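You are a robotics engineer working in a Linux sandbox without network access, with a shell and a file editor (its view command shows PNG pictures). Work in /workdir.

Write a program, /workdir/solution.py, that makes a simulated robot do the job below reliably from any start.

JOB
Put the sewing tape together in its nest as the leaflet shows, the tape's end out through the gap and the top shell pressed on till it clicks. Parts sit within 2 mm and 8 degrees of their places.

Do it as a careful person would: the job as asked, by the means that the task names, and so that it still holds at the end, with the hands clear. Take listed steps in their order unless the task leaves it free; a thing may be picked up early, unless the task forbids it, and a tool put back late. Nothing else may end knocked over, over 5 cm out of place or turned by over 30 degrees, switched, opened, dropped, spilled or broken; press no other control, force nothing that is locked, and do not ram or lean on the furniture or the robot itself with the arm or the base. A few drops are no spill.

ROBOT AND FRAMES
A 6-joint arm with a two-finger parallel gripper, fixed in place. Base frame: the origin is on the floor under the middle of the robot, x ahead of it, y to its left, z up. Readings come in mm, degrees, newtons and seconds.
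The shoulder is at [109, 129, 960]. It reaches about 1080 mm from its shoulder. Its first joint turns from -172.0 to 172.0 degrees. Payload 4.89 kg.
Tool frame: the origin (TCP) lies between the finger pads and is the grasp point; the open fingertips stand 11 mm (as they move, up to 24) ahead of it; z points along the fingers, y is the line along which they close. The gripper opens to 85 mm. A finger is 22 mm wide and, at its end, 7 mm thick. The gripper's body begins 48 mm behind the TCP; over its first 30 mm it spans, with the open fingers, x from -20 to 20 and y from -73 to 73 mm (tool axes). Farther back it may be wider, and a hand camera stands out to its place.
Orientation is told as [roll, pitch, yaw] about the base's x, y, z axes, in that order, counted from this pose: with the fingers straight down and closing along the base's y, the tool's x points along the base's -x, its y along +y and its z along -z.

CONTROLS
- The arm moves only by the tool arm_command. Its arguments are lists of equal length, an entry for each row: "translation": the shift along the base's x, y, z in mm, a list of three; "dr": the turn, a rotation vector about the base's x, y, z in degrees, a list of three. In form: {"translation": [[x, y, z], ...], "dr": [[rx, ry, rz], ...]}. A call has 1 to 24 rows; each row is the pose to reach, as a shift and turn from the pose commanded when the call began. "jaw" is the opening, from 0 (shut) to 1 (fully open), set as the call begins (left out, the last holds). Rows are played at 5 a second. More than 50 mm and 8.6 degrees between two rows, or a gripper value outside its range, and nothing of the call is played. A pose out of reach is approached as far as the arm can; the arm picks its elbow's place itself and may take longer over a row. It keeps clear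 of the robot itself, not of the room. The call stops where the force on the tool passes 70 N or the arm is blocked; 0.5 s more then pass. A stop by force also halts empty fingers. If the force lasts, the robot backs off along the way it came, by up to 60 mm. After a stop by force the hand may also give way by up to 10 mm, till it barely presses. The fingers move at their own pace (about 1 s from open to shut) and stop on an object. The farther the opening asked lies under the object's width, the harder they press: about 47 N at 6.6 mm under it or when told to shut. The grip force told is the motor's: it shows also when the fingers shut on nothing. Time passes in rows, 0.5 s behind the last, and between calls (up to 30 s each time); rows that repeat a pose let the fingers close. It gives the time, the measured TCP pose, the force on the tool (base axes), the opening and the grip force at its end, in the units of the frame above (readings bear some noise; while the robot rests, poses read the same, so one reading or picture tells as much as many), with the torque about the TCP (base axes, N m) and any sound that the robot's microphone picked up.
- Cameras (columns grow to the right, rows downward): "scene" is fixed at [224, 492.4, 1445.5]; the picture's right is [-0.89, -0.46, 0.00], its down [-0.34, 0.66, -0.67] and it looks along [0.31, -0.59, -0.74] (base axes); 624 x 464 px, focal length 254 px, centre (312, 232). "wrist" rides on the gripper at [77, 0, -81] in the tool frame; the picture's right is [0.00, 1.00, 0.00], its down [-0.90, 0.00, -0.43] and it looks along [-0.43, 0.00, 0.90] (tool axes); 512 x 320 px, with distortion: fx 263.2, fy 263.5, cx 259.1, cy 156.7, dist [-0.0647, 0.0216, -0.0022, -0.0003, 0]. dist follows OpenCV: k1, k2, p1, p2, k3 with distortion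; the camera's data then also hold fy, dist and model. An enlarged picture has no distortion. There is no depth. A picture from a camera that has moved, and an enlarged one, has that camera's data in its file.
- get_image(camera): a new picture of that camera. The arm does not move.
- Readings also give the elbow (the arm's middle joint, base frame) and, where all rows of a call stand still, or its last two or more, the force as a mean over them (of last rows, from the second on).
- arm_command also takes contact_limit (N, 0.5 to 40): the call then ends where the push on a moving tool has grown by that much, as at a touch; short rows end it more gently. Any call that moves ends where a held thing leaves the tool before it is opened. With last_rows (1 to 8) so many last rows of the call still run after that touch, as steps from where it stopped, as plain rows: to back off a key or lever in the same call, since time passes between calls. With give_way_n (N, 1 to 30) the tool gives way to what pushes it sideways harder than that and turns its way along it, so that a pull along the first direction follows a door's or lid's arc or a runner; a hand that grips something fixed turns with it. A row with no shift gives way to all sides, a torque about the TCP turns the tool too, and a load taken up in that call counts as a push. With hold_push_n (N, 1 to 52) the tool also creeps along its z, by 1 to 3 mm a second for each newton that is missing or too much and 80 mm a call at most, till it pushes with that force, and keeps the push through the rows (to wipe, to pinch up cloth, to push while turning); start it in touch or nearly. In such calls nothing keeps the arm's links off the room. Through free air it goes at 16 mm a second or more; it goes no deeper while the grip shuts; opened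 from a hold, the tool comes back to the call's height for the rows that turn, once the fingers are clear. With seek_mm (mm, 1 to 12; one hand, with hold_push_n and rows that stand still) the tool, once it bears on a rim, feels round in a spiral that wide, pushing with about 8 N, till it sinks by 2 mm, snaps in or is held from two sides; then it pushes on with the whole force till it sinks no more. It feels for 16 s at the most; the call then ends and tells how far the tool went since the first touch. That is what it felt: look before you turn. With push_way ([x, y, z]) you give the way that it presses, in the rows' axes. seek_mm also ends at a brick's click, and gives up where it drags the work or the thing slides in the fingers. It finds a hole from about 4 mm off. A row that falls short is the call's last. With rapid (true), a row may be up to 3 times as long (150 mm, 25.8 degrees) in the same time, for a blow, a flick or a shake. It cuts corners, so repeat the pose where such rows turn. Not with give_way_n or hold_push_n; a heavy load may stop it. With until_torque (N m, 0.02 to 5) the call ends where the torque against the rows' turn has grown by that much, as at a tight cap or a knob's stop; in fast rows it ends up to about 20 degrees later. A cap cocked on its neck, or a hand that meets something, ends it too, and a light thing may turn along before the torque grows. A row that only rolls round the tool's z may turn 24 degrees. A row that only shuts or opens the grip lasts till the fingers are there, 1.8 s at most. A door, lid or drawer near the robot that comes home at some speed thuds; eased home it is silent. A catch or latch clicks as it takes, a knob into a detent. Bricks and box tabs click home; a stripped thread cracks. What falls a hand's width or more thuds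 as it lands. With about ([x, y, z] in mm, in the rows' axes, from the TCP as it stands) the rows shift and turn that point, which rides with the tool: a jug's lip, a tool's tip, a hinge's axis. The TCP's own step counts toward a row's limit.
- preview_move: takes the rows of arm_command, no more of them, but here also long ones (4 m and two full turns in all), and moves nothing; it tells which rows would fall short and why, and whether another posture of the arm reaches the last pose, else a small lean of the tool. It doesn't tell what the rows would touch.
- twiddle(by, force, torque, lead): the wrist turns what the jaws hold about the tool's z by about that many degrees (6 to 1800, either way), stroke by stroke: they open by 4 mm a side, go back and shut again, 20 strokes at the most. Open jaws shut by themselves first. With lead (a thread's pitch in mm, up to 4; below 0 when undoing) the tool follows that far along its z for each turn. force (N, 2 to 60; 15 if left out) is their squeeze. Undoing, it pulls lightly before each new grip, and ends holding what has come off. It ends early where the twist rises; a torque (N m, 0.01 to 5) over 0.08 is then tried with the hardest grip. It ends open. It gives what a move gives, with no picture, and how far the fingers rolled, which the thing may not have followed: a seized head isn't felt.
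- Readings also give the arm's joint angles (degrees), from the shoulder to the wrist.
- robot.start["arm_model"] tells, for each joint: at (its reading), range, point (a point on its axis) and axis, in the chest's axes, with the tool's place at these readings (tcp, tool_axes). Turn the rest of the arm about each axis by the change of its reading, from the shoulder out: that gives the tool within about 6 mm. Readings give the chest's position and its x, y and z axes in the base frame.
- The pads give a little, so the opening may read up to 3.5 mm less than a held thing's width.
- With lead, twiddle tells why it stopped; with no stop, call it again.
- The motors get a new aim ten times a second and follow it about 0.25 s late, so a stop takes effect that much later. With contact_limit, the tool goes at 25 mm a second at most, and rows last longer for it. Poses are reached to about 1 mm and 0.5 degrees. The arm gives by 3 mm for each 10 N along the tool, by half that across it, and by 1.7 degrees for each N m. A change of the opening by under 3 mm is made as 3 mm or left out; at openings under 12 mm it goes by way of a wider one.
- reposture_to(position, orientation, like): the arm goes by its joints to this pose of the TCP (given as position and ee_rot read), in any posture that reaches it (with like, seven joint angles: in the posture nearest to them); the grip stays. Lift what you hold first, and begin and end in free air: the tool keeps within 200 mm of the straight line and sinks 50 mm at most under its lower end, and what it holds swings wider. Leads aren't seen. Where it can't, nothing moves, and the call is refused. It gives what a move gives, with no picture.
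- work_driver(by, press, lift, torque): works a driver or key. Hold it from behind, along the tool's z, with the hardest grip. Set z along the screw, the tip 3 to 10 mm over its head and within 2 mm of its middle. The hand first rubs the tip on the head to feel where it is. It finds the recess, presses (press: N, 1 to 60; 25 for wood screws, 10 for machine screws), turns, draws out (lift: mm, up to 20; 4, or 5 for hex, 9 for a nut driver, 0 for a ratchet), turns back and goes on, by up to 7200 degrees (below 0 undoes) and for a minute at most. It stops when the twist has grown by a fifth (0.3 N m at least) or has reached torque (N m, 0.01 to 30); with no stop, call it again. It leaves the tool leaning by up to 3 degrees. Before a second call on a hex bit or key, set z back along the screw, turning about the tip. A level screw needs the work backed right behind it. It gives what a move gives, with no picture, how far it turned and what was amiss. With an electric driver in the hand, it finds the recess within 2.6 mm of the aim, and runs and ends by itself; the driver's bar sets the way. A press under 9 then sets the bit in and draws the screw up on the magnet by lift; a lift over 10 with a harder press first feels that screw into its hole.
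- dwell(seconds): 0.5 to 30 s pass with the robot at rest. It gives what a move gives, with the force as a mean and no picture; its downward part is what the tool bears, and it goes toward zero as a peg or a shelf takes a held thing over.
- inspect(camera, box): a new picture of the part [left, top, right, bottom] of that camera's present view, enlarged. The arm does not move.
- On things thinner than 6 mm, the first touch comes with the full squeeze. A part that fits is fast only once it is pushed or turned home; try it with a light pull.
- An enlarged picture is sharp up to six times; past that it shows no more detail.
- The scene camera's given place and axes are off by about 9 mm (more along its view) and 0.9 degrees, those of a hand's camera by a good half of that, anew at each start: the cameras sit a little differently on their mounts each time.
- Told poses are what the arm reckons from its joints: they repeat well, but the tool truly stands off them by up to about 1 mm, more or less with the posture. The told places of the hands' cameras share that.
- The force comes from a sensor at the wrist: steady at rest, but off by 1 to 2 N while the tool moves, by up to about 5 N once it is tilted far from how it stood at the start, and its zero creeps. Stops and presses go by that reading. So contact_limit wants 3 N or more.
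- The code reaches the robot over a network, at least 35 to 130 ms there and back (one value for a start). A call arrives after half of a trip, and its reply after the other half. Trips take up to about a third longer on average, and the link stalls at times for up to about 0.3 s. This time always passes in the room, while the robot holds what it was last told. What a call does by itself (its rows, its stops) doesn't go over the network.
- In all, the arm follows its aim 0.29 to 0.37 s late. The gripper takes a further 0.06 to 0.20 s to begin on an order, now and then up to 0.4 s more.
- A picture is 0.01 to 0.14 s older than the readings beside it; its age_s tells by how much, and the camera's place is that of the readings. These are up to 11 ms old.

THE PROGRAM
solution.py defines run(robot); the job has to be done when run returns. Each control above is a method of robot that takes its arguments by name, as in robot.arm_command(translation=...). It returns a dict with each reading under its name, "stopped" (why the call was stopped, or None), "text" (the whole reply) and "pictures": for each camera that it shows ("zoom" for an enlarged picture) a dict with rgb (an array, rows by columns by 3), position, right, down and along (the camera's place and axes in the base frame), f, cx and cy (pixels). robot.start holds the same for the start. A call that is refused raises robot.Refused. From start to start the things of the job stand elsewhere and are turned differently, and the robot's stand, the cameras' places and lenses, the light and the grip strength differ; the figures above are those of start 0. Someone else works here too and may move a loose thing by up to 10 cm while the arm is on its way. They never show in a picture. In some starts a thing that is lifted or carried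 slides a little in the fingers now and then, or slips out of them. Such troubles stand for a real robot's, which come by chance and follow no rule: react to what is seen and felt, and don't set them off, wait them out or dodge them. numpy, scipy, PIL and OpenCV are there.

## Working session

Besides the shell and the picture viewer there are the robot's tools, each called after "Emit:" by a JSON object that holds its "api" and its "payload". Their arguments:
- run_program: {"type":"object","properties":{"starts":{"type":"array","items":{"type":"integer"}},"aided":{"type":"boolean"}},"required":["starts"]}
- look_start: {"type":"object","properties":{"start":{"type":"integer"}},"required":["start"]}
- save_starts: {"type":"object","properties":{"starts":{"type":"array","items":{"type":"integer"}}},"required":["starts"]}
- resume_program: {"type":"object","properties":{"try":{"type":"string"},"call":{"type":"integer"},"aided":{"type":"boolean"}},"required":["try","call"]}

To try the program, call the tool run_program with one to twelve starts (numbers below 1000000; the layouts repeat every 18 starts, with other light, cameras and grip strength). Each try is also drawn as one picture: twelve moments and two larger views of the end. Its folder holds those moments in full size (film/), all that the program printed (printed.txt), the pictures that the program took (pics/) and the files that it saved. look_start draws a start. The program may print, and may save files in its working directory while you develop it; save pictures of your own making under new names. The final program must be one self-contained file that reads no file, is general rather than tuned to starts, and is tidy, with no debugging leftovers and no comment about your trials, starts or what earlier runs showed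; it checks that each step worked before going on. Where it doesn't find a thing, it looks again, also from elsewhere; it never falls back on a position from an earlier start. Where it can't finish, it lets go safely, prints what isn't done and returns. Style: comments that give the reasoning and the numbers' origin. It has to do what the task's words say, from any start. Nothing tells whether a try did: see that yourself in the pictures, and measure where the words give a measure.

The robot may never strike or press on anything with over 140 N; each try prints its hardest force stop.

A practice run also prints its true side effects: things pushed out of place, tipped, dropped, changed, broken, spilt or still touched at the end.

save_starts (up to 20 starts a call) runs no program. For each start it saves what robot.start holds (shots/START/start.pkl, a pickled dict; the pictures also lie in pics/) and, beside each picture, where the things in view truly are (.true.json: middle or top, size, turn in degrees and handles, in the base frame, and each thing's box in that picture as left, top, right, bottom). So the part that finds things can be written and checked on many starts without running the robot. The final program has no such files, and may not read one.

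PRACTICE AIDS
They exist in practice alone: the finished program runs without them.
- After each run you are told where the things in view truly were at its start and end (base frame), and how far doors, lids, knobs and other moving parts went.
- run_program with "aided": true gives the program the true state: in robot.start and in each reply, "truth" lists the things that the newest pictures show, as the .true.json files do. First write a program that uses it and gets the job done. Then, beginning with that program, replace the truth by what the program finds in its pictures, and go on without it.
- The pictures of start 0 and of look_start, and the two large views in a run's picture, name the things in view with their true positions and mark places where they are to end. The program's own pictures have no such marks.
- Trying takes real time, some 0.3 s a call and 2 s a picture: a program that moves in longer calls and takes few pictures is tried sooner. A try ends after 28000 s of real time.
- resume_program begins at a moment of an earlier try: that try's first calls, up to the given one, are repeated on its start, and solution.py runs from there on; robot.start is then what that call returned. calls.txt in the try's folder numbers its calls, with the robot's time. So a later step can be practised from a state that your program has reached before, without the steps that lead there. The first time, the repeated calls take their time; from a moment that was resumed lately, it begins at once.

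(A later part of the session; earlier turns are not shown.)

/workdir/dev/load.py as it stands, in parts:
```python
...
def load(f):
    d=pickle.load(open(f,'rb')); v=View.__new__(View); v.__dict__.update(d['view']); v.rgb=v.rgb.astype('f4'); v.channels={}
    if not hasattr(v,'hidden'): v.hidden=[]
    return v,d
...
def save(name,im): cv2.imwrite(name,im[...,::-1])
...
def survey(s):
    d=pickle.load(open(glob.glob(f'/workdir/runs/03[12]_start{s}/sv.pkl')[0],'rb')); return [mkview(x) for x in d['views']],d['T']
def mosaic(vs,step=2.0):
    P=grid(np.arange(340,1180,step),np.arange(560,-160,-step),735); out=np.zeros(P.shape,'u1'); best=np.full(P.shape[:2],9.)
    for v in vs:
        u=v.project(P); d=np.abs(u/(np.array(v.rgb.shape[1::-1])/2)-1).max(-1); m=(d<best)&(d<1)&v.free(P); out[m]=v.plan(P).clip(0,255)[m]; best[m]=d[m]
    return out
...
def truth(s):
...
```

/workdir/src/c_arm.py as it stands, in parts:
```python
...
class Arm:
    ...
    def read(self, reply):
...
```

```bash
cd /workdir && cat src/e_eye.py src/f_bench.py src/g_job.py
```

```text
def key_angle(view, part, frame):
    """The turn of a keyed part about its axis, from the mark that it carries: the
    lower shell's eyelet, the spool's yellow tape, the top shell's white print.
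    Returns the turned pose, or None if the mark does not show."""
    radii, height, half_width, offset = {
        LOWER.name: ((28.5, 34), 5.8, 7, 180),
        SPOOL.name: ((24, 30), 9.3, 2, 0),
        TOP.name: ((12.5, 23), 15.8, 44, 180)}[part.name]
    angles = np.arange(0, 360, 0.5)
    points = transform(frame, direction(angles)[:, None] * np.arange(*radii, 0.25)[:, None] + UP * height)
    red, green, blue = np.moveaxis(view.rgb + 12, -1, 0)
    if part is LOWER:
        image = view.channel('red', frame[:3, 3]) > 0.3
    elif part is SPOOL:
        image = np.minimum(red, green) > 1.25 * blue
    else:
        size = int(2.5 * view.scale(frame[:3, 3])) | 1
        light = smooth(np.log(green), 0.7)
        image = cv2.morphologyEx(light, cv2.MORPH_TOPHAT, np.ones((size, size))) > 0.3
    marks = (sample(image.astype(np.float32), view.project(points), 0) * view.free(points)).mean(1)
    offsets = wrap(angles[None] - angles[:, None])
    middle = ((np.abs(offsets) <= half_width) @ marks).argmax()
    inside = np.abs(offsets[middle]) <= half_width + 5
    total = np.cumsum(marks[inside][np.argsort(offsets[middle][inside])])
    if total[-1] < 0.25 * half_width:
        return None
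    # Midway between the mark's two ends, so that uneven letters do not matter.
    ends = np.interp(np.array([0.04, 0.96]) * total[-1], total, np.sort(offsets[middle][inside]))
    return frame @ spin(angles[middle] + ends.mean() + 0.25 + offset)


class Eye:
    """The hand camera."""

    def __init__(self, robot, arm):
        self.robot, self.arm = robot, arm
        self.lens = robot.start['pictures']['wrist']
        self.mounts = [inverse(arm.tool) @ camera_frame(self.lens)]
        self.error = np.eye(4)

    @property
    def mount(self):
        """The camera's true pose in the tool frame; readings are averaged."""
        last = self.mounts[-1]
        changes = [inverse(last) @ m for m in self.mounts[1:] or self.mounts]
        mean = pose(np.mean([c[:3, 3] for c in changes], 0),
                    np.mean([rotation_vector(c) for c in changes], 0))
        return last @ mean @ self.error

    def take(self, box):
        picture = self.robot.inspect(camera='wrist', box=[int(round(v)) for v in box])['pictures']['zoom']
        self.mounts.append(inverse(self.arm.tool) @ camera_frame(picture))
        return View(picture, self.error, self.arm.tool, self.arm.gap)

    def zoom(self, point, size):
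        """An enlarged view, about size mm high, round a point."""
        self.arm.rest()
        x, y, depth = transform(inverse(self.arm.tool @ self.mount), point)
        lens, radius2 = self.lens, (x * x + y * y) / depth ** 2
        focal = lens['f'] * (1 + lens['dist'][0] * radius2 + lens['dist'][1] * radius2 ** 2)
        full = np.array(lens['rgb'].shape[1::-1]) / 2
        # Past six times an enlargement shows nothing more.
        half = full * np.clip(size / 2 * focal / depth / full[1], 1 / 6, 1)
        middle = np.clip(np.array([x, y]) / depth * focal + (lens['cx'], lens['cy']), half, 2 * full - half)
        return self.take(np.r_[middle - half, middle + half])

    def in_hand(self, point, size):
        """A view of what the fingers hold, free of the arm readings' noise."""
        view = self.zoom(point, size)
        view.camera = view.tool @ self.mount
        return view

    def pose_for(self, point, yaw, lean, distance, ray=11.5):
        """The tool pose at which the camera sees the point from this distance, on
        a ray that is ray degrees off the tool's z: above the fingers in the picture."""
        tool = tool_pose(yaw, lean)
        sight = self.mount[:3, 3] + distance * transform(pitch(-ray), UP)
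        return shifted(tool, point - transform(tool, sight))

    def calibrate(self, views, frames, top):
        """Find the camera's error and the nest's pose from views at several yaws.
        Turning shows the camera's level offset; the plate's height (top), which
        was felt, gives the rest. Returns the nest's pose and the misfit in mm."""
        edges = [find_edges(v, NEST_OUTLINE, 'dark', f, 0.6) for v, f in zip(views, frames)]
        start = frames[-1].copy()
        start[2, 3] = top

        def nest(x):
            return shifted(start @ spin(x[8]), (x[6], x[7], 0))

        def errors(x):
            error = pose(x[:3], x[3:6])
            return np.concatenate([misfit(v, e, nest(x), v.told @ error) / v.scale(start[:3, 3])
                                   for v, e in zip(views, edges)]) - x[9]

        # The mount is known to be off by about 5 mm and half a degree.
        x = least_squares(lambda x: np.r_[errors(x), x[:3] / 25, x[3:6] / 2.5], np.zeros(10),
                          loss='soft_l1', f_scale=0.3).x
        self.error = pose(x[:3], x[3:6])
        return nest(x), float(np.median(np.abs(errors(x))))


# ---------------------------------------------------------------- the bench

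def clearance(tool, gap, obstacles):
    """The least distance from the hand to points on the tops of other things.
    Points under the hand's lowest corner are passed over."""
    boxes = hand_boxes(gap)
    lowest = transform(tool, box_corners(boxes))[..., 2].min()
    points = transform(inverse(tool), obstacles[obstacles[:, 2] > lowest - 0.2])
    points = points[(np.abs(points[:, :2]) < 125).all(1)][:, None]
    outside = np.maximum(np.maximum(boxes[:, 0] - points, points - boxes[:, 1]), 0)
    return float(np.sqrt((outside ** 2).sum(2).min(initial=1e4)))


class Bench:
    """What is known of the bench: where things are and what is in the way."""

    def __init__(self):
        self.height = 730.0     # a usual bench; it is measured at the nest
        self.nest = None
        self.axis = None        # the nest's pose, centred on the seated lower shell
        self.leaflet = None     # origin in the middle of its lower edge, y up its face
        self.fixtures = np.zeros((0, 3))
        self.parts = {}
        self.seated = []

    def leaflet_surface(self):
        if self.leaflet is None:
            return np.zeros((0, 3))
        return transform(self.leaflet, slab(440, 330, 0, 10) + (0, 165, 0))

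    def surface(self, without=None):
        points = [self.leaflet_surface(), self.fixtures, transform(self.nest, NEST_SURFACE)]
        points += [transform(self.parts[part.name], part.surface())
                   for part in STEPS if part.name in self.parts and part is not without]
        return np.vstack(points)

    def stack_top(self):
        """The height of the highest point that a part has to pass on its way in."""
        return self.nest[2, 3] + max([3.9] + [part.seat + part.height for part in self.seated])


# ---------------------------------------------------------------- the job

CARRY_HEIGHT = 48.0     # over the bench; the open assembly, the tallest thing passed, is 40 high


class Job:
    def __init__(self, robot):
        self.robot = robot
        self.arm = Arm(robot)
        self.eye = Eye(robot, self.arm)
        self.bench = Bench()
        self.held = None        # the part in the hand
        self.hold = None        # its pose in the tool frame

    # ------------------------------------------------------------ getting about

    def lowest(self, tool):
        """The height of the lowest point of the fingers and of what they hold."""
        points = box_corners(hand_boxes(self.arm.gap)).reshape(-1, 3)
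        if self.held:
            points = np.vstack([points, transform(self.hold, self.held.surface()),
                                transform(self.hold, disc(self.held.radius, 0))])
        return transform(tool, points)[:, 2].min()

    def travel(self, goal):
        """Go up, across at a height that clears the bench's things, and down."""
        def raised(tool, height):
            return shifted(tool, UP * max(0.0, self.bench.height + height - self.lowest(tool)))

        obstacles = self.bench.leaflet_surface()
        for height in CARRY_HEIGHT + np.arange(0, 300, 25):
            start, end = raised(self.arm.aim, height), raised(goal, height)
            across = [raised(tool, height) for tool in path(start, end, 16 if self.held else 35)]
            if all(clearance(tool, self.arm.gap, obstacles) > 8 for tool in across):
                break
        poses = path(self.arm.aim, start, 15) + across + path(end, goal, 15) + [goal]
        self.check(self.arm.play(poses))

    def check(self, stopped):
        if stopped:
            raise Trouble(f'the arm stopped: {stopped}')

    def look(self, point, size, distance=150.0, yaw=None, ray=11.5, wish=11.5):
        """A close view of a point, with the tool's lean as near to the wish as reach
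        and room allow. Where lean and ray are equal, the view is from straight above."""
        yaw = yaw_and_lean(self.arm.tool)[0] if yaw is None else yaw
        options = [(abs(turn) / 90 + abs(lean - wish) / 8 + extra / 30, yaw + turn, lean, distance + extra)
                   for turn in range(-180, 180, 15) for lean in (11.5, 0, 22, -12, 33, -24, 44)
                   for extra in (0, 35, 80, 160)]
        obstacles = self.bench.surface()
        for _, *option in sorted(options):
            tool = self.eye.pose_for(point, *option, ray)
            if (reachable(tool) and self.lowest(tool) > self.bench.height + 35
                    and clearance(tool, self.arm.gap, obstacles) > 12):
                self.travel(tool)
                return self.eye.zoom(point, size)
        raise Trouble('there is no place to look from')

    def lower(self, depth, limit=TOUCH, step=1.0):
        """Go straight down by depth or until the force has grown by limit."""
        return self.arm.feel(-UP * depth, limit, step)

    # ------------------------------------------------------------ the nest

    def see_nest(self, view):
        frame, _ = search(view, NEST_OUTLINE, 'dark', self.bench.nest, level_shifts(24, 1.0), 1.2)
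        frame, share = fit([view], NEST_OUTLINE, 'dark', frame, (3, 3, 10, 1, 1, 5))
        if share < 0.5:
            raise Trouble('the nest does not show')
        return frame

    def calibrate(self):
        bench, views, frames = self.bench, [], []
        middle = bench.nest[:3, 3]
        # Half of the views are from above, half are aslant like those of a held part.
        for yaw, distance, ray, lean in ((-100, 185, 11.5, 11.5), (-40, 160, 32, 0),
                                         (80, 260, 11.5, 11.5), (140, 160, 32, 0)):
            views.append(self.look(middle, 105, distance, yaw, ray, lean))
            frames.append(self.see_nest(views[-1]))
        bench.nest, _ = self.eye.calibrate(views, frames, np.mean([f[2, 3] for f in frames]))
        # Feel the plate's height with the fingertips, between the arcs.
        self.arm.grip(14)
        self.travel(tool_pose(90, 0, bench.nest[:3, 3] + UP * (fingertip(14) + 22)))
        if not self.lower(44, 3, 2.0):
            raise Trouble('the nest was not felt')
        self.arm.shift(UP * 2.5)
        self.lower(6, 3, 0.5)
        top = self.arm.tool[2, 3] - fingertip(self.arm.gap)
        self.arm.shift(UP * 20)
        bench.nest, miss = self.eye.calibrate(views, frames, top)
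        if miss > 0.4:
            raise Trouble('the views of the nest do not agree')
        bench.height = top - NEST_PLATE[2]
        bench.axis = bench.nest

    # ------------------------------------------------------------ picking

    def grasps(self, part, frame):
        """Ways to hold a part that stands upright, as (cost, yaw, tool pose about the
        part's foot). The tool leans only for reach, and is set off along its pads
        only for room. A leaning pad takes the part just inside its lowest corner."""
        tip = fingertip(part.width)
        for lean in (0, 10, 18, 26, 32, 38, -10, -18):
            if lean:
                inset = min(1.3 / np.tan(np.radians(abs(lean))), 6.0)
                corner = transform(tool_pose(0, lean), (-np.sign(lean) * 11, 0, tip))
                places = [(abs(lean) / 3 + 8, (-np.sign(lean) * inset, 0, part.tips - 0.2) - corner)]
            else:
                offsets = (0, 4, -4, 7.5, -7.5) if part.radius < 12 else (0,)
                places = [(abs(x) / 2, (x, 0, part.tips + tip)) for x in offsets]
            for cost, position in places:
                yield cost, tool_pose(0, lean, position)

    def seats(self, part):
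        turns = (0,) if part.keyed else range(0, 360, 10)
        return [shifted(self.bench.axis @ spin(turn), UP * part.seat) for turn in turns]

    def room(self, tool, part, obstacles, slack=6):
        """The fingers' least distance to other things, open or shut."""
        if not (reachable(tool) and reachable(shifted(tool, UP * 45))):
            return -1.0
        return min(clearance(tool, gap, obstacles) for gap in (part.width, part.width + slack))

    def plan_grasp(self, part, frame):
        """The tool pose to take a part with, so that it can also be seated."""
        obstacles = self.bench.surface(without=part)
        yaw = yaw_and_lean(self.arm.tool)[0]
        base = pose(frame[:3, 3]) @ spin(heading(frame[:3, 0]))
        near = obstacles[np.hypot(*(obstacles - base[:3, 3]).T[:2]) < 260]
        best, best_cost = None, np.inf
        for cost, grasp in sorted(self.grasps(part, frame), key=lambda g: g[0]):
            for turn in range(0, 360, 5):
                if cost >= best_cost:
                    break
                hold = spin(turn) @ grasp
                tool = base @ hold
                room = self.room(tool, part, near)
                if room > 0.7 and part.keyed:
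                    room = min(room, self.room(self.seats(part)[0] @ hold, part, obstacles, 3.5))
                if room > 0.7:
                    total = cost + 12 / min(room, 12) + abs(yaw_and_lean(tool)[0] - yaw) / 200
                    if total < best_cost:
                        best, best_cost = tool, total
        if best is None:
            raise Trouble(f'there is no room to grip the {part.name}')
        return best

    def middle(self, part, frame):
        return transform(frame, UP * part.height / 2)

    def view_size(self, part):
        return 2 * (np.hypot(*part.surface().T[:2]).max() + 7)

    def sight(self, part, guess):
        """Look at a part from above; returns the view and the part's pose in it."""
        view = self.look(self.middle(part, guess), self.view_size(part) + 8)
        step = min(part.radius / 12, 1.0)
        frame, _ = search(view, part.outline, part.colour, guess, level_shifts(10, step), step)
        frame, share = fit([view], part.outline, part.colour, frame, (2, 2, 4, 0.3, 0.3, 0))
        self.note('sight', part, frame, share, view)
        if share < 0.4:
            raise Trouble(f'the {part.name} is not where it was')
        if part.keyed:
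            frame = key_angle(view, part, frame)
            if frame is None:
                raise Trouble(f'the mark on the {part.name} does not show')
        return view, frame

    def second_sight(self, part, first, frame):
        """Look again from where the tool is now. The first view fixes a ray on which
        the part lies; this one tells where along it, and that it is still there."""
        view = self.eye.zoom(self.middle(part, frame), self.view_size(part) + 8)
        ray = frame[:3, 3] - first.camera[:3, 3]
        shifts = np.arange(-16, 16, 0.4)[:, None] * ray / np.linalg.norm(ray)
        frame, _ = search(view, part.outline, part.colour, frame, shifts, 0.4)
        frame, share = fit([first, view], part.outline, part.colour, frame, (2, 2, 3, 1, 1, 0))
        self.note('second', part, frame, share, view)
        if share < 0.35:
            raise Trouble(f'the {part.name} has moved')
        return frame

    def pick(self, part):
        arm = self.arm
        arm.grip(part.width + 6)
        first, frame = self.sight(part, self.bench.parts[part.name])
        self.travel(shifted(self.plan_grasp(part, frame), UP * (part.height + 22)))
        frame = self.bench.parts[part.name] = self.second_sight(part, first, frame)
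        tool = self.plan_grasp(part, frame)
        above = shifted(tool, UP * (part.height - part.tips + 5))
        if np.linalg.norm(yaw_and_lean(tool) - yaw_and_lean(arm.tool)) > 10:
            self.travel(above)
        arm.move(above)
        self.lower(arm.tool[2, 3] - tool[2, 3], step=2.0)
        if arm.tool[2, 3] > tool[2, 3] + 1.0:
            arm.shift(UP * 25)
            raise Trouble(f'the fingers met something beside the {part.name}')
        hold = inverse(arm.tool) @ frame
        hold[1, 3] = 0
        arm.grip(part.width - 4)
        self.say('gripped', arm.gap, arm.squeeze, arm.force)
        if not part.width - 3.7 < arm.gap < part.width + 1.5:
            arm.grip(part.width + 6)
            raise Trouble(f'the fingers did not close on the {part.name}')
        self.held, self.hold = part, hold
        del self.bench.parts[part.name]
        self.check(arm.shift(UP * 25, 3.0))
        self.say('lifted', arm.gap, arm.squeeze, arm.force)
        self.see_hold(True)

    def see_hold(self, update=False):
        """Measure how the part lies in the hand."""
        part, tool = self.held, self.arm.tool
        frame = tool @ self.hold
        view = self.eye.in_hand(self.middle(part, frame), self.view_size(part))
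        frame = view.tool @ self.hold
        seen, _ = search(view, part.outline, part.colour, frame, np.arange(-4, 4.1, 0.25)[:, None] * view.tool[:3, 0], 0.3)
        seen, share = fit([view], part.outline, part.colour, seen, (2, 0.3, 0.2, 0.3, 0.5, 0), view.tool[:3, :3])
        self.note('hold', part, seen, share, view)
        change = inverse(view.tool) @ seen
        self.say('hold change', change[:3, 3] - self.hold[:3, 3], rotation_vector(change @ inverse(self.hold)))
        if update and share > 0.5:
            self.hold = change

    # ------------------------------------------------------------ placing

    def plan_seat(self, part):
        obstacles = self.bench.surface()
        yaw = yaw_and_lean(self.arm.tool)[0]
        options = []
        for seat in self.seats(part):
            tool = seat @ inverse(self.hold)
            room = self.room(tool, part, obstacles, 3.5)
            if room > 0.3:
                options.append((12 / min(room, 12) + abs(yaw_and_lean(tool)[0] - yaw) / 200, len(options), tool))
        if not options:
            raise Trouble(f'the {part.name} cannot be seated as it is held')
        return min(options)[2]

    def seat(self, part):
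        arm, bench = self.arm, self.bench
        tool = self.plan_seat(part)
        entry = bench.stack_top() - (bench.nest[2, 3] + part.seat) + 2.5
        self.travel(shifted(tool, UP * (entry + 8)))
        self.see_hold()
        view = self.eye.in_hand(bench.nest[:3, 3], 100)
        view.hidden.append(transform(view.tool @ self.hold, part.hull(1.0)))
        seen, share = fit([view], NEST_OUTLINE, 'dark', bench.nest, (1, 1, 0.05, 0.02, 0.02, 0.1))
        self.say('nest from here', seen[:3, 3] - bench.nest[:3, 3], share)
        if part is not LOWER:
            seen, share = fit([view], LOWER.outline, 'red', bench.axis, (1, 1, 0.05, 0.02, 0.02, 0))
            self.note('axis', LOWER, seen, share, view)
            self.say('axis from here', seen[:3, 3] - bench.axis[:3, 3], share)
        arm.move(shifted(tool, UP * entry))
        self.say('above', arm.tool[:3, 3] - tool[:3, 3])
        stopped = self.lower(arm.tool[2, 3] - tool[2, 3] + 2)
        self.say('seated', arm.tool[:3, 3] - tool[:3, 3], arm.force, bool(stopped))
        if part in (SPRING, BUTTON):
            self.see_hold()
        for _ in range(4):
            if arm.force[2] > 5:
                break
            arm.play([shifted(arm.tool, -UP * 1.0)] * 4)
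            self.say('push', arm.tool[:3, 3] - tool[:3, 3], arm.force)
        if part is TOP:
            for _ in range(12):
                arm.play([shifted(arm.tool, -UP * 1.5)] * 4)
                self.say('press', arm.tool[:3, 3] - tool[:3, 3], arm.force, arm.reply['text'].split('chest axes')[-1][54:])
                if arm.force[2] > 45:
                    break
            arm.shift(UP * arm.force[2] * 0.28)
        self.see_hold()
        arm.grip(part.width + 3.5)
        self.held = None
        arm.shift(UP * 25, 5.0)
        bench.parts[part.name] = tool @ self.hold
        bench.seated.append(part)
        view, frame = self.sight(part, bench.parts[part.name])
        self.say('placed', (inverse(bench.nest) @ frame)[:3, 3], rotation_vector(inverse(bench.nest) @ frame))
        if part is LOWER:
            bench.axis = shifted(bench.nest, (frame[:3, 3] - bench.nest[:3, 3]) * (1, 1, 0))

    def note(self, *_):
        pass

    def say(self, *_):
        pass
```

```bash
cd /workdir && cat dev/hook.py dev/setup.py dev/run_aided.py dev/cfg.py dev/load.py dev/mont.py dev/probe14.py
```

```text
# ======== development hook ========
import pickle, time
np.set_printoptions(precision=2, suppress=True, linewidth=200)
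TN={'lower shell':'lower tape shell','spring drum':'spring drum','spool':'tape spool','brake ring':'brake ring','button spring':'button spring','rewind button':'rewind button','top shell':'top tape shell'}
class Spy:
    def __init__(s,r):
        s.r=r; s.start=r.start; s.Refused=r.Refused; s.T={}; s.n=0; s.upd(r.start)
    def upd(s,o):
        for t in o.get('truth',[]): s.T[t['name']]=t
    def __getattr__(s,k):
        f=getattr(s.r,k)
        def g(**kw):
            o=f(**kw); s.upd(o); s.n+=1
            if 'position' in o:
                extra={a:b for a,b in kw.items() if a not in('translation','dr')}
                open('log.txt','a').write(f"{s.n} t={o['time']} {k} rows={len(kw.get('dr',[]))} {extra} -> {o['position']} {o['ee_rot']} F={o['ft_force']} gap={o['finger_gap']} g={o['finger_force']} {(o['stopped'] or '')[:70]} {o.get('heard','')}\n")
            if k=='inspect': s.pic=o['pictures']['zoom']
            for key in o:
                if 'sound' in key or 'heard' in key: print('   SOUND',key,o[key])
            return o
        return g
_cnt=[0]
def _note(self,tag,part,frame,share,view):
    _cnt[0]+=1; t=self.robot.T.get(TN.get(part.name)) 
    print(f'[{self.robot.n}] #{_cnt[0]} {tag} {part.name} foot',frame[:3,3],'yaw %.1f slant %.1f share %.2f'%(heading(frame[:3,0]),slant(frame),share), ('| true',t['centre'],t['foot_top_z'],t['yaw'],t['tilt']) if t else '')
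    im=cv2.resize(view.rgb.clip(0,255).astype('u1'),None,fx=1.5,fy=1.5,interpolation=cv2.INTER_CUBIC)
    pts,_=visible_edge(view,part.outline,frame)
    for u in view.project(transform(frame,pts)): cv2.circle(im,tuple(np.round(u*1.5+.25).astype(int)),1,(0,255,255),-1)
    cv2.imwrite(f'n{_cnt[0]:03d}_{tag}.jpg',im[...,::-1])
    d={k:v for k,v in view.__dict__.items() if k!='channels'}; d['rgb']=d['rgb'].astype('u1')
    pickle.dump(dict(view=d,tag=tag,part=part.name,frame=frame,share=share,truth=t,hold=self.hold,nest=self.bench.nest),open(f'n{_cnt[0]:03d}_{tag}.pkl','wb'))
def _say(self,*a): print(f'[{self.robot.n}]  ',*[round(x,2) if isinstance(x,float) else x for x in a])
Job.note=_note; Job.say=_say

def save_state(job):
    d=dict(bench={**job.bench.__dict__,'seated':[p.name for p in job.bench.seated]},eye={k:v for k,v in job.eye.__dict__.items() if k not in('robot','arm')},
           job={k:v for k,v in job.__dict__.items() if k not in('robot','arm','eye','bench','held')},held=job.held and job.held.name,aim=job.arm.aim,T=job.robot.T,n=job.robot.n,cnt=_cnt[0])
    pickle.dump(d,open(f'state_{job.robot.n}.pkl','wb')); print('   state',job.robot.n)
def load_state(robot,f):
    d=pickle.load(open(f,'rb')); P={p.name:p for p in STEPS}
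    job=Job.__new__(Job); job.robot=robot; job.arm=Arm(robot); job.eye=Eye.__new__(Eye); job.eye.__dict__.update(d['eye'],robot=robot,arm=job.arm)
    job.bench=Bench(); job.bench.__dict__.update(d['bench']); job.bench.seated=[P[n] for n in d['bench']['seated']]
    job.__dict__.update(d['job']); job.held=P.get(d['held']); job.arm.aim=d.get('aim',job.arm.tool); robot.T=d['T']; robot.n=d['n']; _cnt[0]=d['cnt']
    return job
def setup(robot):
    robot=Spy(robot); job=Job(robot); b=job.bench; arm=job.arm
    arm.move(tool_pose(0,0,(arm.tool[0,3],min(arm.tool[1,3],250),1040)))
    for x,t in ((540,11.5),(720,11.5),(780,-12)):
        tool=tool_pose(0,t); arm.move(shifted(tool,np.array([x,200,1110])-transform(tool,job.eye.mount[:3,3]))); arm.rest()
        for box in ([50,20,270,180],[242,20,462,180]):
            v=job.eye.take(box)
            P=grid(np.arange(400,1000,1.),np.arange(-50,450,1.),744); im=v.plan(P)+5; ok=v.free(P)
            m=((im[...,2]>1.5*im[...,0])&ok).astype('f4'); 
            k=np.zeros((81,81),'f4'); q=np.round(transform(spin(-90),NEST_SURFACE[np.abs(NEST_SURFACE[:,2]-3.9)<.1])).astype(int); k[q[:,1]+40,q[:,0]+40]=1
            s=cv2.filter2D(m,-1,k/k.sum()-1/k.size); i=np.unravel_index(s.argmax(),s.shape)
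            if b.nest is None or s.max()>best: best=s.max(); b.nest=pose(P[i]-UP*2)@spin(-90)
    L=robot.T['sewing tape leaflet']; b.leaflet=pose(L['centre'][:2]+[730])@spin(L['yaw'])@pose((0,-97,0),(54,0,0))
    print(b.nest[:3,3],best)
    job.calibrate(); print('nest',b.nest[:3,3],heading(b.nest[:3,0]),'err',job.eye.error[:3,3],rotation_vector(job.eye.error))
    for p in STEPS: from_truth(job,p)
    save_state(job)
    return job
def from_truth(job,p):
    t=job.robot.T.get(TN[p.name])
    if not t: print('no truth',p.name); return
    F=pose(t['centre'][:2]+[t['foot_top_z'][0]])@spin(t['yaw']-90)
    job.bench.parts[p.name]=F@pose(({'lower shell':4,'spool':-8}.get(p.name,0),0,0)); print('truth',t)
def run(robot):
    robot=Spy(robot); job=Job(robot); b=job.bench; arm=job.arm
    arm.move(tool_pose(0,0,(arm.tool[0,3],min(arm.tool[1,3],250),1040)))
    for x,t in ((540,11.5),(720,11.5),(780,-12)):
        tool=tool_pose(0,t); arm.move(shifted(tool,np.array([x,200,1110])-transform(tool,job.eye.mount[:3,3]))); arm.rest()
        for box in ([50,20,270,180],[242,20,462,180]):
            v=job.eye.take(box)
            P=grid(np.arange(400,1000,1.),np.arange(-50,450,1.),744); im=v.plan(P)+5; ok=v.free(P)
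            m=((im[...,2]>1.5*im[...,0])&ok).astype('f4'); 
            k=np.zeros((81,81),'f4'); q=np.round(transform(spin(-90),NEST_SURFACE[np.abs(NEST_SURFACE[:,2]-3.9)<.1])).astype(int); k[q[:,1]+40,q[:,0]+40]=1
            s=cv2.filter2D(m,-1,k/k.sum()-1/k.size); i=np.unravel_index(s.argmax(),s.shape)
            if b.nest is None or s.max()>best: best=s.max(); b.nest=pose(P[i]-UP*2)@spin(-90)
    L=robot.T['sewing tape leaflet']; b.leaflet=pose(L['centre'][:2]+[730])@spin(L['yaw'])@pose((0,-97,0),(54,0,0))
    print(b.nest[:3,3],best)
    job.calibrate(); print('nest',b.nest[:3,3],heading(b.nest[:3,0]),'err',job.eye.error[:3,3],rotation_vector(job.eye.error))
    def from_truth(p):
        t=robot.T[TN[p.name]]; F=pose(t['centre'][:2]+[t['foot_top_z'][0]])@spin(t['yaw']-90)
        b.parts[p.name]=F@pose(({'lower shell':4,'spool':-8}.get(p.name,0),0,0)); print('truth',t)
    for p in STEPS: from_truth(p)
    for p in STEPS:
        for k in range(4):
            try:
                save_state(job); job.pick(p); save_state(job); job.seat(p); break
            except Trouble as e:
                print('TROUBLE',p.name,e); job.held=None
                at=arm.tool[:3,3].copy(); at[2]=735; job.look(at,300,250); from_truth(p)
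        else: return
    job.look(b.nest[:3,3],100); job.look(b.nest[:3,3]+UP*10,70,150,90,32,-12)
CFG='/workdir/runs/024_start13/state_66.pkl'
import pickle,glob,sys,numpy as np,cv2
src=''.join(open(f).read() for f in sorted(glob.glob('/workdir/src/[a-z]_*.py')))
exec(compile(src,'src','exec'),globals())
np.set_printoptions(precision=2,suppress=True,linewidth=200)
PARTS={p.name:p for p in STEPS}
def load(f):
    d=pickle.load(open(f,'rb')); v=View.__new__(View); v.__dict__.update(d['view']); v.rgb=v.rgb.astype('f4'); v.channels={}
    if not hasattr(v,'hidden'): v.hidden=[]
    return v,d
def overlay(v,outline,frame,img=None,k=2,gain=1.0):
    im=(v.rgb*gain if img is None else np.repeat(((img-np.percentile(img,1))/(np.percentile(img,99)-np.percentile(img,1))*255)[...,None],3,2)).clip(0,255).astype('u1')
    im=cv2.resize(im,None,fx=k,fy=k,interpolation=cv2.INTER_CUBIC)
    if outline is not None:
        pts,_=visible_edge(v,outline,frame)
        for u in v.project(transform(frame,pts)): cv2.circle(im,tuple(np.round(u*k+(k-1)/2).astype(int)),1,(0,255,255),-1)
    return im
def save(name,im): cv2.imwrite(name,im[...,::-1])
def mkview(d):
    v=View.__new__(View); v.__dict__.update(d); v.rgb=v.rgb.astype('f4'); v.channels={}
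    if not hasattr(v,'hidden'): v.hidden=[]
    return v
def survey(s):
    d=pickle.load(open(glob.glob(f'/workdir/runs/03[12]_start{s}/sv.pkl')[0],'rb')); return [mkview(x) for x in d['views']],d['T']
def mosaic(vs,step=2.0):
    P=grid(np.arange(340,1180,step),np.arange(560,-160,-step),735); out=np.zeros(P.shape,'u1'); best=np.full(P.shape[:2],9.)
    for v in vs:
        u=v.project(P); d=np.abs(u/(np.array(v.rgb.shape[1::-1])/2)-1).max(-1); m=(d<best)&(d<1)&v.free(P); out[m]=v.plan(P).clip(0,255)[m]; best[m]=d[m]
    return out
import json
TN={'lower shell':'lower tape shell','spring drum':'spring drum','spool':'tape spool','brake ring':'brake ring','button spring':'button spring','rewind button':'rewind button','top shell':'top tape shell'}
def truth(s):
    s%=18; T={}
    for f in glob.glob(f'/workdir/runs/00[56]_start{s}/truth.pkl'):
        d=pickle.load(open(f,'rb'))
        for k in d:
            t=d[k] if isinstance(d,dict) else k; T.setdefault(t['name'],t)
    for f in glob.glob(f'/workdir/shots/{s}/pics/*.true.json'):
        for t in json.load(open(f))['things']: T[t['name']]=t
    T.update(survey(s+18)[1]); return T
import sys
from PIL import Image, ImageDraw
def mont(files,out,cols,scale=1.0,label=True):
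    ims=[Image.open(f).convert('RGB') for f in files]
    ims=[i.resize((int(i.width*scale),int(i.height*scale)),Image.LANCZOS) for i in ims]
    w=max(i.width for i in ims);h=max(i.height for i in ims)
    W=Image.new('RGB',(w*cols,h*((len(ims)+cols-1)//cols)))
    for k,i in enumerate(ims):
        if label: ImageDraw.Draw(i).text((3,3),'/'.join(files[k].split('/')[-3:])[-40:],fill=(255,255,0))
        W.paste(i,((k%cols)*w,(k//cols)*h))
    W.save(out)
if __name__=='__main__':
    mont(sys.argv[4:],sys.argv[1],int(sys.argv[2]),float(sys.argv[3]))
def run(robot):
    robot=Spy(robot); job=Job(robot); arm=job.arm; out=[]
    arm.move(tool_pose(0,0,(arm.tool[0,3],min(arm.tool[1,3],250),1040)))
    for x,lean,xs in ((500,11.5,(470,610)),(760,11.5,(750,890)),(790,-12,(1030,))):
        tool=tool_pose(0,lean); tool=shifted(tool,np.array([x,200,1120])-transform(tool,job.eye.mount[:3,3])); print(reachable(tool)); arm.move(tool)
        for tx in xs:
            for ty in (20,200,380):
                v=job.eye.zoom(np.array([tx,ty,730.]),190)
                d={k:w for k,w in v.__dict__.items() if k!='channels'}; d['rgb']=d['rgb'].astype('u1'); out.append(d)
    pickle.dump(dict(views=out,T=robot.T),open('sv.pkl','wb'))
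```

```bash
cd /workdir && cat dev/probe10.py dev/probe13.py dev/probe12.py; ls runs; ls runs/011_start1 runs/013_start1 | head -120; cat shots/0/pics/*wrist*.true.json | head -60
```

```text
def run(robot):
    robot=Spy(robot)
    job=load_state(robot,CFG); arm=job.arm; b=job.bench
    F=b.parts[BUTTON.name]
    def tr(tag):
        v=job.eye.in_hand(np.r_[arm.tool[:2,3],745],80); t=robot.T['top tape shell']; u=robot.T['rewind button']; print(tag,arm.tool[:3,3]-c,arm.force,arm.gap,t['centre'],t['tilt'],t['foot_top_z'],u['centre'],u['tilt'],u['yaw'],'r %.1f'%np.hypot(*(np.array(t['centre'])-u['centre'])[:2])); return v
    c=arm.tool[:3,3].copy()
    arm.shift(UP*5); arm.grip(4.5); arm.move(tool_pose(90,-4,c+(0,0,5))); job.lower(8); c=arm.tool[:3,3].copy()
    def push(goal):
        for k in range(30):
            fy=-arm.force[1]
            dz=np.clip((arm.force[2]-(5+0.35*abs(fy)))*.25,-2,2)
            s=arm.nudge((0,np.clip((goal-fy)*.25,-3,2),dz))
            if s: print(s)
            if abs(-arm.force[1]-goal)<2.5 or arm.tool[1,3]>c[1]+26: break
    for cyc in range(3):
        push(30); tr('half'); push(62); job.note('max',BUTTON,F,0,tr('max'))
        if arm.tool[1,3]>c[1]+25: break
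        for a in (6,-12,6):
            arm.move(arm.aim@pose(turn=(0,0,a)),1.0); push(60); tr('twist')
        push(5); tr('low')
        if arm.tool[1,3]>c[1]+22: break
    arm.shift((0,-2,25)); job.note('low',BUTTON,F,0,tr('end'))
def run(robot):
    robot=Spy(robot)
    job=load_state(robot,CFG); arm=job.arm; b=job.bench; arm.aim=arm.tool
    F=b.parts[BUTTON.name]
    def tr(tag):
        v=job.eye.in_hand(np.r_[arm.tool[:2,3],745],80); t=robot.T['top tape shell']; u=robot.T['rewind button']; r=np.hypot(*(np.array(t['centre'])-u['centre'])[:2]); print(tag,arm.tool[:3,3],arm.force,arm.gap,t['centre'],t['tilt'],u['centre'],u['tilt'],u['yaw'],'r %.1f'%r); return r,v
    def turn(v,shift=(0,0,0)):
        p=transform(arm.aim,(0,0,fingertip(14)-1))
        arm.play(path(arm.aim,pose(p+shift,v)@shifted(arm.aim,-p),2,2.0))
    arm.grip(22)
    for k in range(6):
        r,v=tr('s'); job.note('s',BUTTON,F,0,v)
        if r>37: break
        u=robot.T['rewind button']
        c=np.r_[u['centre'][:2],746.3+fingertip(14)]
        arm.move(tool_pose(90,0,c+UP*12)); job.lower(12); arm.grip(0); tr('grip')
        arm.feel((0,12,0),4); 
        turn((12,0,0),(0,2,1)); tr('far down')
        turn((0,0,20)); turn((0,0,-40)); turn((0,0,20)); tr('twist')
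        turn((-12,0,0),(0,-2,-1))
        arm.grip(22); arm.shift(UP*12)
def run(robot):
    robot=Spy(robot)
    job=load_state(robot,CFG); arm=job.arm; b=job.bench
    F=b.parts[BUTTON.name]; T=b.parts[TOP.name]; h=heading(F[:3,3]-T[:3,3]); r=apart(F,T)
    def tr(tag):
        v=job.eye.in_hand(np.r_[arm.tool[:2,3],755],80); t=robot.T['top tape shell']; u=robot.T['rewind button']; print(tag,arm.tool[:3,3]-c,arm.force,t['centre'],t['tilt'],t['foot_top_z'],u['centre'],u['tilt'],u['yaw'],'r %.1f'%np.hypot(*(np.array(t['centre'])-u['centre'])[:2])); return v
    arm.grip(62)
    c=T[:3,3]+(.5,0,0); c[2]=736.0+fingertip(54)
    job.travel(tool_pose(h,0,c+UP*25)); job.lower(25); arm.grip(50)
    z=arm.aim[2,3]; arm.shift(UP*35,5)
    goal=tool_pose(90,0,(b.nest[0,3],b.nest[1,3],z+35))
    arm.move(goal,10); job.lower(24); print(arm.tool[2,3]-z-12); arm.grip(60); arm.shift(UP*30); job.note('at',BUTTON,F,0,tr('at'))
    arm.grip(0); c=b.nest[:3,3]+(0,r-7-11-1.5,16+fingertip(0)+2)
    arm.move(tool_pose(90,LEAN,c+UP*6)); job.lower(12); arm.nudge(-UP*2); save_state(job)
    c=arm.tool[:3,3].copy()
    def push(goal):
        for k in range(30):
            fy=-arm.force[1]
            dz=np.clip((arm.force[2]-(3+0.55*abs(fy)))*.25,-2,2)
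            s=arm.nudge((0,np.clip((goal-fy)*.25,-3,2),dz))
            if s: print(s)
            if abs(-arm.force[1]-goal)<2.5 or arm.tool[1,3]>c[1]+20: break
    for cyc in range(3):
        push(30); tr('half'); push(54); job.note('max',BUTTON,F,0,tr('max'))
        if arm.tool[1,3]>c[1]+20: break
        push(5); tr('low')
    arm.shift((0,-2,25)); job.note('low',BUTTON,F,0,tr('end'))
LEAN=-6
002_start0
003_start0
004_start0
005_start0
005_start1
005_start2
005_start3
005_start4
005_start5
005_start6
005_start7
005_start8
006_start10
006_start11
006_start12
006_start13
006_start14
006_start15
006_start16
006_start17
006_start4
006_start7
006_start9
007_start0
008_start7
009_start1
010_start1
011_start1
012_start1
013_start1
013_start14
013_start16
013_start17
014_start14
015_start17
016_start17
017_start13
017_start3
017_start7
017_start9
018_start13
019_start7
020_start13
021_start13
022_start13
023_start13
024_start13
025_start13
026_start13
027_start13
028_start13
029_start13
030_start13
031_start18
031_start19
031_start20
031_start21
031_start22
031_start23
031_start24
031_start25
031_start26
032_start27
032_start28
032_start29
032_start30
032_start31
032_start32
032_start33
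032_start34
032_start35
runs/011_start1:
calls.txt
film
film.png
n001_sight.jpg
n001_sight.pkl
n002_second.jpg
n002_second.pkl
n003_hold.jpg
n003_hold.pkl
n004_hold.jpg
n004_hold.pkl
n005_hold.jpg
n005_hold.pkl
n006_sight.jpg
n006_sight.pkl
n007_sight.jpg
n007_sight.pkl
n008_second.jpg
n008_second.pkl
n009_hold.jpg
n009_hold.pkl
n010_hold.jpg
n010_hold.pkl
n011_axis.jpg
n011_axis.pkl
n012_hold.jpg
n012_hold.pkl
n013_sight.jpg
n013_sight.pkl
n014_sight.jpg
n014_sight.pkl
n015_second.jpg
n015_second.pkl
n016_hold.jpg
n016_hold.pkl
n017_hold.jpg
n017_hold.pkl
n018_axis.jpg
n018_axis.pkl
n019_hold.jpg
n019_hold.pkl
n020_sight.jpg
n020_sight.pkl
n021_sight.jpg
n021_sight.pkl
n022_second.jpg
n022_second.pkl
n023_hold.jpg
n023_hold.pkl
n024_hold.jpg
n024_hold.pkl
n025_axis.jpg
n025_axis.pkl
n026_hold.jpg
n026_hold.pkl
n027_sight.jpg
n027_sight.pkl
n028_sight.jpg
n028_sight.pkl
n029_second.jpg
n029_second.pkl
n030_hold.jpg
n030_hold.pkl
pics
printed.txt
solution.py

runs/013_start1:
calls.txt
film
film.png
n001_sight.jpg
n001_sight.pkl
n002_sight.jpg
n002_sight.pkl
n003_second.jpg
n003_second.pkl
n004_hold.jpg
n004_hold.pkl
n005_hold.jpg
n005_hold.pkl
n006_hold.jpg
n006_hold.pkl
n007_sight.jpg
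n007_sight.pkl
n008_sight.jpg
n008_sight.pkl
n009_second.jpg
n009_second.pkl
n010_hold.jpg
n010_hold.pkl
n011_hold.jpg
n011_hold.pkl
n012_axis.jpg
n012_axis.pkl
n013_hold.jpg
n013_hold.pkl
n014_sight.jpg
n014_sight.pkl
n015_sight.jpg
n015_sight.pkl
n016_second.jpg
n016_second.pkl
n017_hold.jpg
n017_hold.pkl
n018_hold.jpg
n018_hold.pkl
n019_axis.jpg
n019_axis.pkl
n020_hold.jpg
n020_hold.pkl
n021_sight.jpg
n021_sight.pkl
n022_sight.jpg
n022_sight.pkl
n023_second.jpg
n023_second.pkl
n024_sight.jpg
n024_sight.pkl
{"time_s": 0.0, "things": [{"name": "lower tape shell", "centre": [594.0, 137.0, 740.0], "size": [54.0, 62.0, 21.0], "yaw": 180.0, "tilt": 0, "foot_top_z": [730.0, 751.0], "box": [359, 126, 405, 164]}, {"name": "spring drum", "centre": [544.0, 367.0, 734.0], "size": [19.0, 20.0, 8.0], "yaw": 76.0, "tilt": 0, "foot_top_z": [730.0, 738.0]}, {"name": "tape spool", "centre": [491.0, 222.0, 737.0], "size": [45.0, 61.0, 14.0], "yaw": -20.0, "tilt": 0, "foot_top_z": [730.0, 744.0], "box": [443, 52, 492, 92]}, {"name": "brake ring", "centre": [853.0, 294.0, 751.0], "size": [35.0, 36.0, 4.0], "yaw": -5.0, "tilt": 0, "foot_top_z": [749.0, 753.0], "box": [438, 274, 451, 278]}, {"name": "button spring", "centre": [714.0, 306.0, 745.0], "size": [8.0, 9.0, 7.0], "yaw": -110.0, "tilt": 0, "foot_top_z": [742.0, 749.0], "box": [468, 215, 477, 222]}, {"name": "rewind button", "centre": [726.0, 98.0, 735.0], "size": [19.0, 20.0, 9.0], "yaw": 55.0, "tilt": 0, "foot_top_z": [730.0, 739.0], "box": [335, 216, 346, 227]}, {"name": "top tape shell", "centre": [488.0, 117.0, 738.0], "size": [54.0, 54.0, 16.0], "yaw": 122.0, "tilt": 0, "foot_top_z": [730.0, 746.0], "box": [360, 41, 410, 90]}]}
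```

View /workdir/start0/pics/000_scene.png

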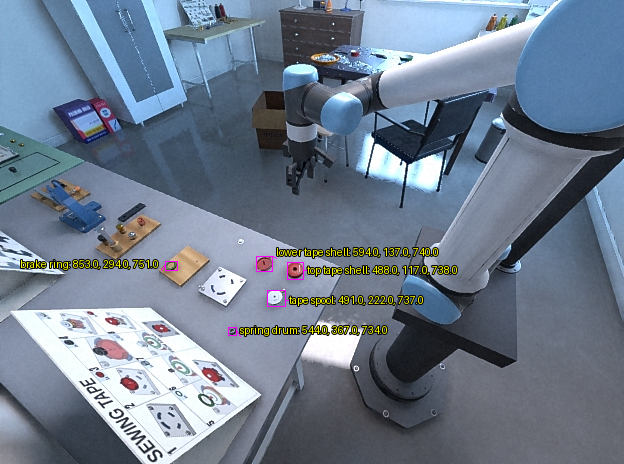

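```bash
cd /workdir && mkdir -p /tmp/w && cat > /tmp/w/m.py <<'E'
exec(open('/workdir/dev/load.py').read())
ims=[]
for s in (18,21,22,25,27,29):
    vs,T=survey(s); ims.append(mosaic(vs))
save('/tmp/w/m.png',np.vstack([np.hstack(ims[:3]),np.hstack(ims[3:])]))
for s in range(18):
    T=truth(s); print(s,{k.split()[-1] if 'shell' not in k else k[:3]:(int(t['centre'][0]),int(t['centre'][1]),t['foot_top_z'][0],t['tilt']) for k,t in T.items()})
E
python3 /tmp/w/m.py
```

```text
0 {'low': (594, 137, 730.0, 0), 'drum': (544, 367, 730.0, 0), 'spool': (491, 222, 730.0, 0), 'ring': (853, 294, 749.0, 0), 'spring': (1105, 205, 742.0, 0), 'button': (726, 98, 730.0, 0), 'top': (488, 117, 730.0, 0), 'board': (825, 268, 730.0, 0), 'leaflet': (601, 536, 730.0, 0), 'ram': (1077, 327, 742.0, 0), 'die': (1077, 265, 742.0, 0), 'rack': (1105, 265, 730.0, 0), 'screw': (1133, 265, 743.0, 0), 'knob': (1133, 327, 744.0, 0)}
1 {'low': (660, 48, 730.0, 0), 'drum': (610, 148, 730.0, 0), 'spool': (525, 179, 730.0, 0), 'ring': (897, 128, 749.0, 0), 'spring': (1155, 105, 742.0, 0), 'button': (515, 108, 730.0, 0), 'top': (611, 285, 730.0, 0), 'board': (892, 91, 730.0, 0), 'leaflet': (767, 440, 730.0, 0), 'ram': (1127, 227, 742.0, 0), 'die': (1127, 165, 742.0, 0), 'rack': (1155, 165, 730.0, 0), 'knob': (1183, 227, 744.0, 0)}
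2 {'low': (758, 9, 730.0, 0), 'drum': (767, 257, 730.0, 0), 'spool': (598, 229, 730.0, 0), 'ring': (906, 253, 749.0, 0), 'top': (590, 86, 730.0, 0), 'spring': (1205, 105, 742.0, 0), 'leaflet': (808, 437, 730.0, 0), 'board': (887, 221, 730.0, 0), 'button': (1052, 158, 730.0, 0), 'ram': (1177, 227, 742.0, 0), 'die': (1177, 165, 742.0, 0), 'rack': (1205, 165, 730.0, 0)}
3 {'low': (469, 361, 730.0, 0), 'drum': (650, 370, 730.0, 0), 'spool': (507, 188, 730.0, 0), 'ring': (836, 273, 749.0, 0), 'button': (675, 345, 730.0, 180), 'top': (649, 148, 730.0, 0), 'spring': (1105, 205, 742.0, 0), 'board': (805, 251, 730.0, 0), 'leaflet': (605, 533, 730.0, 0), 'ram': (1077, 327, 742.0, 0), 'die': (1077, 265, 742.0, 0), 'rack': (1105, 265, 730.0, 0), 'screw': (1133, 265, 743.0, 0), 'knob': (1133, 327, 744.0, 0)}
4 {'low': (862, 87, 730.0, 0), 'drum': (635, 157, 730.0, 0), 'spool': (622, 271, 730.0, 0), 'button': (735, 49, 730.0, 0), 'top': (726, 315, 730.0, 0), 'spring': (933, 309, 730.0, 0), 'leaflet': (841, 502, 730.0, 0), 'ring': (1067, 232, 749.0, 0), 'board': (1054, 197, 730.0, 0)}
5 {'low': (574, 227, 730.0, 0), 'drum': (465, 251, 730.0, 0), 'spool': (694, 166, 730.0, 0), 'ring': (883, 322, 749.0, 0), 'button': (771, 222, 730.0, 0), 'top': (477, 414, 730.0, 0), 'board': (858, 294, 730.0, 0), 'leaflet': (658, 584, 730.0, 0), 'spring': (1105, 255, 742.0, 0), 'ram': (1077, 377, 742.0, 0), 'die': (1077, 315, 742.0, 0), 'rack': (1105, 315, 730.0, 0), 'screw': (1133, 315, 743.0, 0), 'knob': (1133, 377, 744.0, 0)}
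6 {'low': (573, 120, 730.0, 0), 'drum': (593, 322, 730.0, 0), 'spool': (574, 256, 730.0, 0), 'ring': (974, 332, 749.0, 0), 'button': (869, 172, 730.0, 0), 'top': (762, 183, 730.0, 0), 'leaflet': (730, 535, 730.0, 0), 'spring': (1205, 205, 742.0, 0), 'board': (944, 310, 730.0, 0), 'ram': (1177, 327, 742.0, 0), 'die': (1177, 265, 742.0, 0)}
7 {'low': (757, 64, 730.0, 0), 'spool': (660, 116, 730.0, 0), 'ring': (992, 186, 749.0, 0), 'spring': (796, 312, 730.0, 0), 'button': (843, 111, 741.0, 5), 'top': (851, 78, 730.0, 0), 'drum': (939, 290, 730.0, 0), 'leaflet': (773, 469, 730.0, 0), 'board': (982, 150, 730.0, 0), 'ram': (1227, 277, 742.0, 0)}
8 {'low': (773, 77, 730.0, 0), 'drum': (770, 307, 730.0, 0), 'spool': (581, 176, 730.0, 0), 'button': (851, 122, 730.0, 0), 'top': (710, 267, 730.0, 0), 'leaflet': (817, 493, 730.0, 0), 'board': (947, 163, 730.0, 0), 'ring': (972, 191, 749.0, 0), 'spring': (978, 288, 730.0, 0), 'ram': (1227, 277, 742.0, 0)}
9 {'low': (806, 97, 730.0, 0), 'drum': (847, 172, 730.0, 0), 'spool': (759, 324, 730.0, 0), 'ring': (967, 306, 749.0, 0), 'spring': (1205, 155, 742.0, 0), 'button': (700, 345, 742.0, 5), 'top': (678, 334, 730.0, 0), 'leaflet': (721, 499, 730.0, 0), 'board': (953, 271, 730.0, 0), 'ram': (1177, 277, 742.0, 0), 'die': (1177, 215, 742.0, 0)}Traceback (most recent call last):
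  File "/tmp/w/m.py", line 7, in <module>
    T=truth(s); print(s,{k.split()[-1] if 'shell' not in k else k[:3]:(int(t['centre'][0]),int(t['centre'][1]),t['foot_top_z'][0],t['tilt']) for k,t in T.items()})
                                                                                                               ~^^^^^^^^^^^^^^
KeyError: 'foot_top_z'
```

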